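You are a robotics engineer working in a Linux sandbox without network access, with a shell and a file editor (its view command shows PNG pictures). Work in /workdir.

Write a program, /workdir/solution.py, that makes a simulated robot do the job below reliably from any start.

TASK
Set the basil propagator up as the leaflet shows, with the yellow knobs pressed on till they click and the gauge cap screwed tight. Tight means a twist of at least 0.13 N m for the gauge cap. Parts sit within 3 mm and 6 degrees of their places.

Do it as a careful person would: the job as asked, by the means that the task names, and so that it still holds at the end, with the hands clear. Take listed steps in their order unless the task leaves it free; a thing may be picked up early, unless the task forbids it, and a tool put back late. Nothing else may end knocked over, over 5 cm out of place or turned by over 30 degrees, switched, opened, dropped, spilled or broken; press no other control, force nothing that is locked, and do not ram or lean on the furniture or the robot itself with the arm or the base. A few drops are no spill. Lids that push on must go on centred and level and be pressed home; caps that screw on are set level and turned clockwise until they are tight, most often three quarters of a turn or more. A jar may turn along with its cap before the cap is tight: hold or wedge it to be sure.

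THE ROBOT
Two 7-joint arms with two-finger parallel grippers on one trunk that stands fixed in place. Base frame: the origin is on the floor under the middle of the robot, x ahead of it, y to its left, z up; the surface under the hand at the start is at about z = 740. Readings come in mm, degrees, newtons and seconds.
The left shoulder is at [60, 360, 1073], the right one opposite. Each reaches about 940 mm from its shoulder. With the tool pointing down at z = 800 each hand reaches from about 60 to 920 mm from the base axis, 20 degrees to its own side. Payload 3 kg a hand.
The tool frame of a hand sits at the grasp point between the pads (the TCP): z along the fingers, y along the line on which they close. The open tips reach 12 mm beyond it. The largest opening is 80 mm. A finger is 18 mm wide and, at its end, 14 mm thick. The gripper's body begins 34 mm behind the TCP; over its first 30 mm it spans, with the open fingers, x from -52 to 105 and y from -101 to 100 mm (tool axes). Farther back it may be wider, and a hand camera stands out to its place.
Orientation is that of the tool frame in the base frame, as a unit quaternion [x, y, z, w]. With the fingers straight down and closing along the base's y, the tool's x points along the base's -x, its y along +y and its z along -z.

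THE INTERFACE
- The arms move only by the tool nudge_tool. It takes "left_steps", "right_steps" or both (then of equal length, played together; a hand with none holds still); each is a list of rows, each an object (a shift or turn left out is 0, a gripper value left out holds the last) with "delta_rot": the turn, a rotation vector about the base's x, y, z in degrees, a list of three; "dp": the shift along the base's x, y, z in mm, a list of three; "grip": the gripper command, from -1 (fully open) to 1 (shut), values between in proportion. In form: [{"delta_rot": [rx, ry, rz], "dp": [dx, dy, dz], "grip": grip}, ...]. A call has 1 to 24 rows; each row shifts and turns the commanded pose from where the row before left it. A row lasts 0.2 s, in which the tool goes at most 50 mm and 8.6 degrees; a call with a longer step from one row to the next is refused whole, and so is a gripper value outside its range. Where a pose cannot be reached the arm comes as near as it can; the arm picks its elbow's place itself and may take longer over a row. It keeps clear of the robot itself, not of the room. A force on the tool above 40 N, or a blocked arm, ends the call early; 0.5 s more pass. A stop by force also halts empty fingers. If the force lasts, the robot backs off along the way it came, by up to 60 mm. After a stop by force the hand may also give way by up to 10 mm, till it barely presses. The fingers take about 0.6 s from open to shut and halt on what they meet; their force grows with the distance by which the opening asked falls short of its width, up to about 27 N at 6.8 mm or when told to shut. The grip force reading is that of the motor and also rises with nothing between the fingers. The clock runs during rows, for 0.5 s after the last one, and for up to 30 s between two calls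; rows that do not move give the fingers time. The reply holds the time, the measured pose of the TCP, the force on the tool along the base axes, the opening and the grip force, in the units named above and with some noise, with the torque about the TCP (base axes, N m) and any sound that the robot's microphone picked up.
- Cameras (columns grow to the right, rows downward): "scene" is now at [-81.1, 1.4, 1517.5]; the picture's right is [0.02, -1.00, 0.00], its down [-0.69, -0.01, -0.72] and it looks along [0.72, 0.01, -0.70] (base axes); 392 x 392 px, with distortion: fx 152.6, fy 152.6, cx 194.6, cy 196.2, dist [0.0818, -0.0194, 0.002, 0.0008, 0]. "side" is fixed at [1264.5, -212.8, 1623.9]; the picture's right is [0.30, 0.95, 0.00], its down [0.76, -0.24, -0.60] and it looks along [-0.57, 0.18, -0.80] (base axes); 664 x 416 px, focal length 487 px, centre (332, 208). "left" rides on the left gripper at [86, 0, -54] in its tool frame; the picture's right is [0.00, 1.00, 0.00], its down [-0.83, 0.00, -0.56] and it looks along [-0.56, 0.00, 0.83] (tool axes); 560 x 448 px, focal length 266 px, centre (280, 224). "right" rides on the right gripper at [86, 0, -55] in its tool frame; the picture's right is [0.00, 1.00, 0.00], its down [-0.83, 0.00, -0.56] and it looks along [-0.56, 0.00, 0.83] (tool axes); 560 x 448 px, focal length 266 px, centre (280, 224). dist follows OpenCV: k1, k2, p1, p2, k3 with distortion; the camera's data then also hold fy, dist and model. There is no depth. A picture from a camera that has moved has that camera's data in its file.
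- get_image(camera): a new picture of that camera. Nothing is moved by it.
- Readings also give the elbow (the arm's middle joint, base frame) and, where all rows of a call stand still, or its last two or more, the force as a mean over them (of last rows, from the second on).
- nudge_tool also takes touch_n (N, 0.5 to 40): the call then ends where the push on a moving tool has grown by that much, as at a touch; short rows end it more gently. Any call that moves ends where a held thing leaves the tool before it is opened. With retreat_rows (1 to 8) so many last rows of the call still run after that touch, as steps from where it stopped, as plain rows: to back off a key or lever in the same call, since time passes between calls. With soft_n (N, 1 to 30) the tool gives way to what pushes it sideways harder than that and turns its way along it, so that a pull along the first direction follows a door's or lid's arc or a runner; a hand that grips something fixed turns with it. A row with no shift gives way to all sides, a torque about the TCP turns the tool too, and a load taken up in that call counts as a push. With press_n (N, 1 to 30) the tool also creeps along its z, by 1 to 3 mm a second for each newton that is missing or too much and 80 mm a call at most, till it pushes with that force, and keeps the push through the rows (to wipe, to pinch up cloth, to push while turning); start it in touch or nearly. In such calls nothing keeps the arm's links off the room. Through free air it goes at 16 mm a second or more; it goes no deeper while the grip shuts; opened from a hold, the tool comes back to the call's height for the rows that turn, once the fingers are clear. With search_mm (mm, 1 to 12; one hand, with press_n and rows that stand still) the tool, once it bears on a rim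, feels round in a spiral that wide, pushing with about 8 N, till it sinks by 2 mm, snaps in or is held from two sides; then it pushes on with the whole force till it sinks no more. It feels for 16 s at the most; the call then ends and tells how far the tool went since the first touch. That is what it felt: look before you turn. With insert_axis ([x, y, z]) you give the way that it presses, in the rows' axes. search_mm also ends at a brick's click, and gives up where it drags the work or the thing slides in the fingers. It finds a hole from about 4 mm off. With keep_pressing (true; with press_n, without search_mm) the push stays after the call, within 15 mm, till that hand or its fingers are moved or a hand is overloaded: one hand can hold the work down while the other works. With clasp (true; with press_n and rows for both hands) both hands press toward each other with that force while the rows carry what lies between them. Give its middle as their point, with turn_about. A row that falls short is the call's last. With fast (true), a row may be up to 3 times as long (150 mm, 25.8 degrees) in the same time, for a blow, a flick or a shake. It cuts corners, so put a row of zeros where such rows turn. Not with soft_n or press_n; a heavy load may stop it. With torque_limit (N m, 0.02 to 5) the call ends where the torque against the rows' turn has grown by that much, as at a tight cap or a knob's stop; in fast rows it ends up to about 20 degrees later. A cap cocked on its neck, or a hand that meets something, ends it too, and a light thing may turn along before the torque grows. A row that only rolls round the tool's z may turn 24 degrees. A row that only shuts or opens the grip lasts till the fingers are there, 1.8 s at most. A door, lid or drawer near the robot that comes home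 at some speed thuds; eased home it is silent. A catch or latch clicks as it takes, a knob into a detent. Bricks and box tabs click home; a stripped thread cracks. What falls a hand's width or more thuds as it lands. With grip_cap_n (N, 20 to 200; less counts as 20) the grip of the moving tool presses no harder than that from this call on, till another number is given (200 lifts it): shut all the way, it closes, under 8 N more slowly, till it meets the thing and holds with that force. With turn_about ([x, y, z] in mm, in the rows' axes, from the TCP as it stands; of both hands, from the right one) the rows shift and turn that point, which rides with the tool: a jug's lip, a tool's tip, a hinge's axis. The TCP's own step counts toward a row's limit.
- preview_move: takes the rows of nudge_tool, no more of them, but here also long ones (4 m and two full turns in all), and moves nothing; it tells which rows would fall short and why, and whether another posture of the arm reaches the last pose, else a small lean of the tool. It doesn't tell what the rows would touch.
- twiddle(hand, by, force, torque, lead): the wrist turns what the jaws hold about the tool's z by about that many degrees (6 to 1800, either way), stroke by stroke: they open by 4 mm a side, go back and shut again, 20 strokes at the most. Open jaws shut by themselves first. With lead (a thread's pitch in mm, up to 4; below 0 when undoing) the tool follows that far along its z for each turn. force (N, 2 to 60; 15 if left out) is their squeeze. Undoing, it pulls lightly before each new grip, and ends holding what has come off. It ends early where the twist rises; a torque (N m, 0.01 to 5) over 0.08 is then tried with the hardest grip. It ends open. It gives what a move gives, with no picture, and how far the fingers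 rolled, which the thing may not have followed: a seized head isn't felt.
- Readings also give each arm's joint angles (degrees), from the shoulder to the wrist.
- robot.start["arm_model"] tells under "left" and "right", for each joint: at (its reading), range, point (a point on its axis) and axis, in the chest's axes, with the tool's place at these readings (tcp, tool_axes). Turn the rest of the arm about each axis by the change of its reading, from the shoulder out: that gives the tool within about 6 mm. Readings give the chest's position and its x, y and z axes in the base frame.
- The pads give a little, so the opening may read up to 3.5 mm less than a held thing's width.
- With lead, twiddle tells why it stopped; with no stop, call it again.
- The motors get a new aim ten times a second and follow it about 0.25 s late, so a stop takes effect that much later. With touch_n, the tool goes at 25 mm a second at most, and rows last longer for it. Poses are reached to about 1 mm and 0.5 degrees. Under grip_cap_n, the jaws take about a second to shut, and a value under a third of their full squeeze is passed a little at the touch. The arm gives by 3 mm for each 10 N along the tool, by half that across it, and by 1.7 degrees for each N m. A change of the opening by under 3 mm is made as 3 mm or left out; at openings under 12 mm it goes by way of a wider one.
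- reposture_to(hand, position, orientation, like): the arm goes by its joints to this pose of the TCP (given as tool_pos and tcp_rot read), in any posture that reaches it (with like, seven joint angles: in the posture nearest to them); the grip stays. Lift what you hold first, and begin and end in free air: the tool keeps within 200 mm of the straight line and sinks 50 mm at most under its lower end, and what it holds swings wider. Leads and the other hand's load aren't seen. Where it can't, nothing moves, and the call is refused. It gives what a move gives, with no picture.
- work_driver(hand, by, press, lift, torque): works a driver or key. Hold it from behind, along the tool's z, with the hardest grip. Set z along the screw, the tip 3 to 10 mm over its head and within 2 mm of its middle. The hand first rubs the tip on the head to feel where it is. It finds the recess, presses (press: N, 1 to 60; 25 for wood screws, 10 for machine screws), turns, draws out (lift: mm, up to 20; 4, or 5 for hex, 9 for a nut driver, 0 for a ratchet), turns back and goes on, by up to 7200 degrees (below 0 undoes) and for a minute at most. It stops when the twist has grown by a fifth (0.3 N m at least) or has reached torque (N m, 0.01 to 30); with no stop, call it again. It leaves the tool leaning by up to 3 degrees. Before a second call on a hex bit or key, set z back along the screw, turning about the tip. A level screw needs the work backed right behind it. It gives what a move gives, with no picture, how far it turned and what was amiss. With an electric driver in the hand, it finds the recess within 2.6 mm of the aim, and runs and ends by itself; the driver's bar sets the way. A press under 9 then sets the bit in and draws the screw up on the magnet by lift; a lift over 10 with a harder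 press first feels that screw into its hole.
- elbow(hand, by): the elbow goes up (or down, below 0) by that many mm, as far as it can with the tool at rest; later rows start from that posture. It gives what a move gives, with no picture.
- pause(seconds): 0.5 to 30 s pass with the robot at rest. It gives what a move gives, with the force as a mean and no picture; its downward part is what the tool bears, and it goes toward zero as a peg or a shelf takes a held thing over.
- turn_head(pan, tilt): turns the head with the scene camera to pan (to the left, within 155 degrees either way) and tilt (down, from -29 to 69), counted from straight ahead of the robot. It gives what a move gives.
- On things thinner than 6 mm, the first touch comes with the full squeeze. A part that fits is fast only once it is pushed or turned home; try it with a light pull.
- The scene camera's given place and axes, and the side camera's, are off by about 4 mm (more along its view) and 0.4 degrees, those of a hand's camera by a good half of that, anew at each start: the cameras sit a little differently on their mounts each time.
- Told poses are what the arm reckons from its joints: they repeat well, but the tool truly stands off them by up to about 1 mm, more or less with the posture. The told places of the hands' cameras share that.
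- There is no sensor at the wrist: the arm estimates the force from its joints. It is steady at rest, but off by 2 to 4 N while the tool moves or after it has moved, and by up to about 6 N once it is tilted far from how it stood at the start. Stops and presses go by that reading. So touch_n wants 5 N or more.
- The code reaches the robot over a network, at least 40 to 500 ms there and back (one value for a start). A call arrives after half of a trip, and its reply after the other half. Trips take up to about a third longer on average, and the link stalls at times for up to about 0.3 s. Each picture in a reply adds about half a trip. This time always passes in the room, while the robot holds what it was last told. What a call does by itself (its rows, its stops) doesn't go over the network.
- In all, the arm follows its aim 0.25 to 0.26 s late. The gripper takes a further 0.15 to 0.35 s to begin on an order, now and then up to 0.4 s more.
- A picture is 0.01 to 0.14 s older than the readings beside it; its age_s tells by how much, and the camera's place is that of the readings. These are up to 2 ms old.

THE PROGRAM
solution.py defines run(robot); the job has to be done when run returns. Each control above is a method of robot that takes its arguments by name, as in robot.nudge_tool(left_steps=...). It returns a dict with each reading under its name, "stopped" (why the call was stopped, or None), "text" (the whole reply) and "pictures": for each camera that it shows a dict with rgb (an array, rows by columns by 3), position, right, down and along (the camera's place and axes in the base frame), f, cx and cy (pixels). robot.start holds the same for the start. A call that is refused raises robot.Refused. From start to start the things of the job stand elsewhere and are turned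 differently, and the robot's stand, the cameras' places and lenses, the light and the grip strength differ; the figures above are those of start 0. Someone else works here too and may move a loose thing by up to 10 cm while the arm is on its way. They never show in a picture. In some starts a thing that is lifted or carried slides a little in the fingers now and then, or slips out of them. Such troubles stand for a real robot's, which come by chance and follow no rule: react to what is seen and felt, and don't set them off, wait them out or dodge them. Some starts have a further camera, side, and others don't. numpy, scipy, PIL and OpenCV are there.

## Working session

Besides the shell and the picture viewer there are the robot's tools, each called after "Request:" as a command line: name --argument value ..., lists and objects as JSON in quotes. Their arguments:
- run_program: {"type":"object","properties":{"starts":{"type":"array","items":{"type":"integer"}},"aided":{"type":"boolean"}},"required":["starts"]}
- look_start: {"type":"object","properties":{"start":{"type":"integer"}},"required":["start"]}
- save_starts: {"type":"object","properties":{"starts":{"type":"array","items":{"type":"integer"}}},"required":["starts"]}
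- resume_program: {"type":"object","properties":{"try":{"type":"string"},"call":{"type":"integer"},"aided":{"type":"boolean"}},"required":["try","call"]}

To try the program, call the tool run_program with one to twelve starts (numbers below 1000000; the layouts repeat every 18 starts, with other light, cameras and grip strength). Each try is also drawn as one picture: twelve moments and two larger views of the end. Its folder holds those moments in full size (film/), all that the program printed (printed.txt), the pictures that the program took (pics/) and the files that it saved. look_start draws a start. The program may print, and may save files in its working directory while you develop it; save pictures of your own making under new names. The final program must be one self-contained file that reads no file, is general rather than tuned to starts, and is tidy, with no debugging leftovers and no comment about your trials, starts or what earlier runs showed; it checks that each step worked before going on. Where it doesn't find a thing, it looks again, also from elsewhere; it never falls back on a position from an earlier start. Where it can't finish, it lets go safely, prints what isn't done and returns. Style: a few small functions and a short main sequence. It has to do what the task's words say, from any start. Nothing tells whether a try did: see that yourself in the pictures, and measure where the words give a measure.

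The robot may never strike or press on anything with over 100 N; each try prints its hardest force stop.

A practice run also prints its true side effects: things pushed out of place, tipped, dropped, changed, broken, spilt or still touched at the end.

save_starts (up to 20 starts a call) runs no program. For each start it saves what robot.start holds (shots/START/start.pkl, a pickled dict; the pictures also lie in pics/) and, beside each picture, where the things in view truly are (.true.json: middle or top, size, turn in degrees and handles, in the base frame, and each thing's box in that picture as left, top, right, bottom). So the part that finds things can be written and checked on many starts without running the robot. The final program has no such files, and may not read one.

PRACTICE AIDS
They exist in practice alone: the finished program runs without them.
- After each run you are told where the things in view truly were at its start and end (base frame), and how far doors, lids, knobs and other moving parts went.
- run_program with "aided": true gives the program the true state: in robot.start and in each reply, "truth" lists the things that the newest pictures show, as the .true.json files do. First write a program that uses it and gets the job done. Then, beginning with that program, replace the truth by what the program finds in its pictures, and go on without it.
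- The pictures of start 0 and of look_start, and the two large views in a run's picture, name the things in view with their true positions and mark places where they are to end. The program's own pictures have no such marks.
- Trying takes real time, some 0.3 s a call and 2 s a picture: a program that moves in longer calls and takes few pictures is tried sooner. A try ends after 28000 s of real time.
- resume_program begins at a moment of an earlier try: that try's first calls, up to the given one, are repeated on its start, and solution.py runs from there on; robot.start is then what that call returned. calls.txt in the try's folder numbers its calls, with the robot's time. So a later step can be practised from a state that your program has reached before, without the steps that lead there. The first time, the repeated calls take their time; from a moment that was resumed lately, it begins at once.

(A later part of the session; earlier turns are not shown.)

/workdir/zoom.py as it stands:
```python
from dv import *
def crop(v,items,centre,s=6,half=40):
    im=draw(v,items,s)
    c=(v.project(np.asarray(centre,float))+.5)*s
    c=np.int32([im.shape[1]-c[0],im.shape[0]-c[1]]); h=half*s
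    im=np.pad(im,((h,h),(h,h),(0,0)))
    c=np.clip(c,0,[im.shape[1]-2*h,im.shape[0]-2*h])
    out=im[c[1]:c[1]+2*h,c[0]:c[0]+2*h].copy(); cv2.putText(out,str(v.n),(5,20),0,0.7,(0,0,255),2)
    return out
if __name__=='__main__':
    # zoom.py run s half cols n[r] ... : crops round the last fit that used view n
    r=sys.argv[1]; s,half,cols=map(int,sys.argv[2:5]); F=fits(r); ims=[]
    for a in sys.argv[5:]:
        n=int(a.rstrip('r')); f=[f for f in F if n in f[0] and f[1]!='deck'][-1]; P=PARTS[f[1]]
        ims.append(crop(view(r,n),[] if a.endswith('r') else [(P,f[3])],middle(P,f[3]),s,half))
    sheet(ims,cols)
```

```bash
cd /workdir; L=runs/027_start234/log.txt; sed -n '7718,7724p;7753p;7756p;7763,7767p' $L | cut -c1-420; grep -n -m3 'hardest press' $L | cut -c1-520; grep -n 'passed its limit\|blocked' $L | cut -c1-500; sed -n '8419,8462p' $L | sed 's/  */ /g' | cut -c1-190
```

```text
PUT 34.9 [632.4 365.7 795. ] -29.36084372175991 -63.0 [631.5 366.4 744. ]
#7066 16844.5 nudge l n7  [729.8, 287.0, 914.5] F [0.3, 0.3, 1.9] Tz -0.7 w 25.5 hardest press of base, trunk or arm so far: 33 N
#7067 16849.2 nudge l n19  [633.2, 366.0, 915.3] F [1.2, -0.8, 3.8] Tz -0.46 w 25.5 hardest press of base, trunk or arm so far: 33 N
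#7068 16850.9 nudge l n4  [632.2, 365.4, 819.4] F [0.0, 0.0, 3.9] Tz -0.32 w 25.5 hardest press of base, trunk or arm so far: 33 N
#7069 16853.1 nudge l n10 {'touch_n': 6} [632.0, 365.2, 808.9] F [0.8, -0.9, 3.6] Tz -0.41 w 25.5 hardest press of base, trunk or arm so far: 33 N|stopped in row 7 (left hand): the force on the tool changed by as much as was asked; the commanded pose now lies on the row's line, as far along as the tool got
held at [635.7 363.5 771.9 -29.5  -5.4  -9. ] 10.44678482520257 short 14.428480444244428
#7070 16854.5 nudge l n1  [632.1, 365.1, 808.9] F [0.8, -1.0, 3.3] Tz -0.41 w 36.5 hardest press of base, trunk or arm so far: 33 N
preview [611.  369.9 762.2] -189.36084372175992 -40.0 left hand would fall short: row 13 (row 13: joint 1, 6 at its end (1 is at the shoulder); short by 109.0 mm and 0.0 degrees; another posture of the arm reaches the last pose)
preview [610.9 314.5 762.2] -174.36497515809978 -40.0 left hand would fall short: row 13 (row 13: joint 3, 5 at its end (1 is at the shoulder); short by 13.0 mm and 1.0 degrees; another posture of the arm reaches the last pose)
#7107 16935.4 nudge l n6  [673.4, 304.8, 894.5] F [0.3, 0.0, 2.7] Tz -0.71 w 25.5 hardest press of base, trunk or arm so far: 33 N
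#7108 16940.9 nudge l n23  [611.3, 362.4, 894.5] F [0.9, -0.4, 3.3] Tz -0.67 w 25.5 hardest press of base, trunk or arm so far: 33 N
#7109 16942.8 nudge l n5  [611.4, 363.2, 789.3] F [-0.3, 0.2, 2.2] Tz -0.37 w 25.5 hardest press of base, trunk or arm so far: 33 N
#7110 16945.7 nudge l n11 {'touch_n': 6} [611.6, 362.9, 768.4] F [1.0, 0.3, 4.7] Tz -0.51 w 25.5 hardest press of base, trunk or arm so far: 33 N|stopped in row 10 (left hand): the force on the tool changed by as much as was asked; the commanded pose now lies on the row's line, as far along as the tool got
held at [ 659.7  372.   788.3 -169.5   17.3  -91.4] 92.96941278444967 short 4.182365418535824
4319:#3915 9949.9 nudge l n11 {'touch_n': 6} [634.1, 310.0, 770.6] F [-1.0, 0.6, 3.6] Tz -0.51 w 17.1 the left forearm leant on something, up to 33 N|hardest press of base, trunk or arm so far: 33 N
4321:#3916 9951.4 nudge l n1  [635.0, 309.8, 770.3] F [-1.3, 0.3, 3.3] Tz -0.6 w 28.1 the left forearm leant on something, up to 33 N|hardest press of base, trunk or arm so far: 33 N
4322:#3917 9954.6 nudge l n12  [632.6, 310.6, 905.2] F [-1.3, -1.4, 3.2] Tz -0.92 w 28.1 the left forearm leant on something, up to 29 N|hardest press of base, trunk or arm so far: 33 N
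2969:#2674 6864.4 nudge l n5 {'touch_n': 6} [631.0, 326.2, 758.5] F [1.2, 2.0, 1.2] Tz -0.47 w 27.7 stopped in row 5 (left hand): the force on the tool passed its limit at 40 N (the readings are from after the stop); the commanded pose is now the measured one
FETCH seedling [ 25. -32.2 0. 14. ] [ 661.4 -281.7 759.7 -0. -47.6 -75.4]
#7572 17866.0 nudge r n1 [694.4, -40.2, 910.1] F [2.9, -3.8, -2.8] Tz -0.26 w 44.1 hardest press of base, trunk or arm so far: 33 N
#7573 17870.4 nudge r n18 [639.8, -267.9, 909.6] F [1.6, -1.7, -2.9] Tz -0.23 w 44.1 hardest press of base, trunk or arm so far: 33 N
 look 1276 right tcp [ 639.9 -268.1 909.5] yaw 58 lean 0 w 44.1
 fit seedling v[1276] -> [ 658.7 -280. 759.7 -0. -47.6 -75.4] d [-2.7 1.7 0. 0. 0. 0. ] m 0.45 
#7576 17877.3 nudge r n20 [613.4, -251.6, 909.5] F [2.7, -3.1, -1.9] Tz -0.18 w 44.1 hardest press of base, trunk or arm so far: 33 N
#7577 17879.0 nudge r n4 [612.0, -250.6, 823.0] F [1.8, -2.7, -0.7] Tz -0.01 w 44.1 hardest press of base, trunk or arm so far: 33 N
 look 1277 right tcp [ 611.9 -251.1 822.5] yaw -32 lean 25 w 44.1
 fit seedling v[1276, 1277] -> [ 659.8 -280.5 763.7 -0. -47.6 -75.4] d [ 1.1 -0.5 4. 0. 0. 0. ] m 0.41 
 fit seedling v[1277] -> [ 660.1 -280.4 763.7 -0. -47.6 -75.4] d [0.3 0. 0. 0. 0. 0. ] m 0.64 
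#7580 17882.9 nudge r n5 [614.1, -250.9, 797.8] F [1.1, -3.5, -1.2] Tz 0.02 w 44.1 hardest press of base, trunk or arm so far: 33 N
#7581 17884.0 nudge r n1 [614.1, -251.1, 797.9] F [1.1, -3.6, -1.1] Tz 0.02 w 44.1 hardest press of base, trunk or arm so far: 33 N
#7582 17886.3 nudge r n6 {'touch_n': 6} [614.1, -252.1, 768.6] F [2.0, -3.2, -0.6] Tz -0.02 w 44.1 hardest press of base, trunk or arm so far: 33 N
cramped False short -0.39825037508126115
#7583 17887.7 nudge r n1 [614.0, -252.1, 768.6] F [2.1, -3.3, -0.8] Tz -0.14 w 33.1 hardest press of base, trunk or arm so far: 33 N
held 33.1 0.1
#7584 17889.6 nudge r n5 [614.0, -252.1, 768.6] F [2.1, -3.3, -1.0] Tz -0.14 w 33.1 hardest press of base, trunk or arm so far: 33 N
pinch 0 0.9 33.1
#7585 17890.7 nudge r n1 [613.6, -251.3, 778.2] F [1.9, -4.3, -1.4] Tz -0.31 w 33.1 hardest press of base, trunk or arm so far: 33 N
 look 1278 right tcp [ 613.9 -251.4 778.2] yaw -32 lean 25 w 33.1
 fit seedling v[1278] -> [ 659. -279.8 777.9 -31.3 -46.2 -75.2] d [-0.2 0.1 0.1 0. 0.3 0.3] m 0.10 
 fit seedling v[1278] -> [ 659.2 -279.8 772.1 -31.3 -48.1 -75.4] d [ 0.1 0.1 -0.7 0. -1.5 0. ] m 0.08 
 fit seedling v[1278] -> [ 659.2 -280. 766.8 -31.3 -46.1 -77.1] d [ 0. -0.1 -2. 0. 0.4 -1.7] m 0.35 
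 fit seedling v[1278] -> [ 659.3 -280.1 765.4 -31.3 -45.2 -75.7] d [ 0.1 -0.2 0.6 0. 1.4 -0.3] m 0.36 
 fit seedling v[1278] -> [ 659.7 -280.3 761. -31.3 -47.2 -73.9] d [ 0.5 -0.4 0.2 0. -0.6 1.5] m 0.48 
in hand [ 4.4 -0. 11. ] [-0.6 1.5] 0.48
#7588 17894.0 nudge r n1 [613.9, -251.4, 778.2] F [1.8, -4.3, -1.7] Tz -0.31 w 43.3 hardest press of base, trunk or arm so far: 33 N
#7589 17895.0 nudge r n1 [615.0, -252.2, 769.2] F [2.6, -4.4, -0.7] Tz -0.05 w 43.3 hardest press of base, trunk or arm so far: 33 N
#7590 17896.5 nudge r n1 [614.8, -252.2, 769.1] F [2.6, -4.7, -0.7] Tz -0.04 w 33.1 hardest press of base, trunk or arm so far: 33 N
held 33.1 0.2
#7591 17898.4 nudge r n5 [614.8, -252.2, 769.1] F [2.6, -4.6, -0.6] Tz -0.05 w 33.1 hardest press of base, trunk or arm so far: 33 N
pinch 0 1.0 33.1
#7592 17899.4 nudge r n1 [613.1, -252.3, 777.8] F [2.6, -3.8, -2.1] Tz -0.29 w 33.1 hardest press of base, trunk or arm so far: 33 N
 look 1279 right tcp [ 613.3 -252.2 777.9] yaw -32 lean 25 w 33.1
 fit seedling v[1279] -> [ 658.1 -280.6 777.8 -32. -47.5 -76.3] d [-0.1 -0. -0.3 0. 0.4 -0.3] m 0.13 
 fit seedling v[1279] -> [ 658.3 -280.4 772.5 -32. -49.5 -75.4] d [ 0.1 0.2 -0.6 0. -1.6 0.7] m 0.09 
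 fit seedling v[1279] -> [ 658.3 -280.5 767.9 -32. -48.4 -77. ] d [ 0.1 0. -1.1 0. -0.5 -1. ] m 0.34 
 fit seedling v[1279] -> [ 658.3 -280.6 766.2 -32. -47.3 -75.2] d [ 0.1 -0. 1.1 0. 0.6 0.9] m 0.33 
 fit seedling v[1279] -> [ 658.8 -280.5 761.1 -32. -48.9 -73. ] d [ 0.6 -0. 0.1 0. -1. 3. ] m 0.51 
in hand [ 4.7 0.3 11. ] [-1. 3.] 0.51
#7595 17902.7 nudge r n1 [613.3, -252.2, 777.9] F [2.6, -3.9, -2.1] Tz -0.29 w 43.3 hardest press of base, trunk or arm so far: 33 N
#7596 17904.0 nudge r n1 [614.8, -252.0, 769.0] F [1.7, -3.6, -1.3] Tz 0.08 w 43.3 hardest press of base, trunk or arm so far: 33 N
#7597 17905.4 nudge r n1 [614.7, -252.2, 769.0] F [1.5, -3.7, -1.2] Tz 0.09 w 33.1 hardest press of base, trunk or arm so far: 33 N
held 33.1 0.1
```

```bash
cd /workdir; L=runs/027_start234/log.txt; sed -n '4312,4318p;2952,2970p' $L | grep -v '^  look' | sed 's/  */ /g' | cut -c1-150; grep '^PUT' $L | awk '{print $(NF-3)}' | sort -n | uniq -c | tr '\n' ' '; python3 zoom.py 027_start234 3 75 4 1256 1257 1258 1259 1276 1277 1278 1279
```

```text
 locate knob v[479, 480, 481, 482] floor 744.0 [633.6 311.1 750.5 -0. -91.5 -15.8] 0.56 tilt 93 low 740.8
preview [793.8 136.6 755.2] 17.367943753352847 25 every row is in reach
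preview [858.1 289.2 757.6] 0.0 30 every row is in reach
preview [630.9 326.7 756.7] -80.16997597230316 20 every row is in reach
FETCH knob [ 20. -80.2 0. 16. ] [633.6 311.1 750.5 -0. -91.5 -15.8]
#2664 6842.2 nudge l n1 [648.7, 341.5, 910.3] F [-0.5, 1.2, 0.9] Tz -0.46 w 27.7 
#2665 6847.8 nudge l n24 [634.4, 320.2, 910.2] F [0.7, 0.9, 1.1] Tz -0.51 w 27.7 
#2666 6849.7 nudge l n5 [632.5, 318.5, 909.6] F [0.2, 0.9, 1.4] Tz -0.55 w 27.7 
 fit knob v[483] -> [633.4 310.5 750.5 -0. -91.5 -15.8] d [-0.2 -0.5 0. 0. 0. 0. ] m 0.33 
#2669 6856.6 nudge l n20 [631.2, 326.5, 910.1] F [1.6, 1.0, -0.1] Tz -0.54 w 27.7 
#2670 6858.5 nudge l n5 [631.2, 325.2, 804.3] F [1.0, 2.5, -0.1] Tz -0.37 w 27.7 
 fit knob v[483, 484] -> [633.4 310.2 749.6 -0. -91.5 -15.8] d [-0. -0.3 -0.9 0. 0. 0. ] m 0.50 
 fit knob v[484] -> [633.4 310.3 749.6 -0. -91.5 -15.8] d [-0. 0. 0. 0. 0. 0.] m 0.73 
#2673 6862.4 nudge l n5 [630.6, 326.1, 778.7] F [1.7, 2.1, -0.2] Tz -0.49 w 27.7 
#2674 6864.4 nudge l n5 {'touch_n': 6} [631.0, 326.2, 758.5] F [1.2, 2.0, 1.2] Tz -0.47 w 27.7 stopped in row 5 (left hand): the force on the tool pas
#2675 6865.5 nudge l n1 [631.0, 326.2, 758.5] F [1.8, 2.1, 0.5] Tz -0.47 w 27.7 
#3910 9918.2 nudge l n1 [633.5, 331.7, 758.8] F [-0.2, 0.2, -0.9] Tz -0.48 w 17.1 
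held 17.1 35.9
preview [633.1 310.6 766. ] -74.36497515809977 -48.0 every row is in reach
PUT 29.7 [633.1 310.6 766. ] -74.36497515809977 -48.0 [631.5 316.4 744. ]
#3912 9941.3 nudge l n6 [633.3, 332.1, 887.1] F [-0.1, 0.4, -1.1] Tz -0.71 w 17.1 
#3913 9945.1 nudge l n15 [633.9, 311.0, 887.2] F [-2.0, 0.4, 2.6] Tz -0.7 w 17.1 
#3914 9946.8 nudge l n4 [632.8, 310.7, 791.0] F [-2.0, -0.1, 3.2] Tz -0.63 w 17.1 
    163 [631.5      19 632.7       1 788.9 
```

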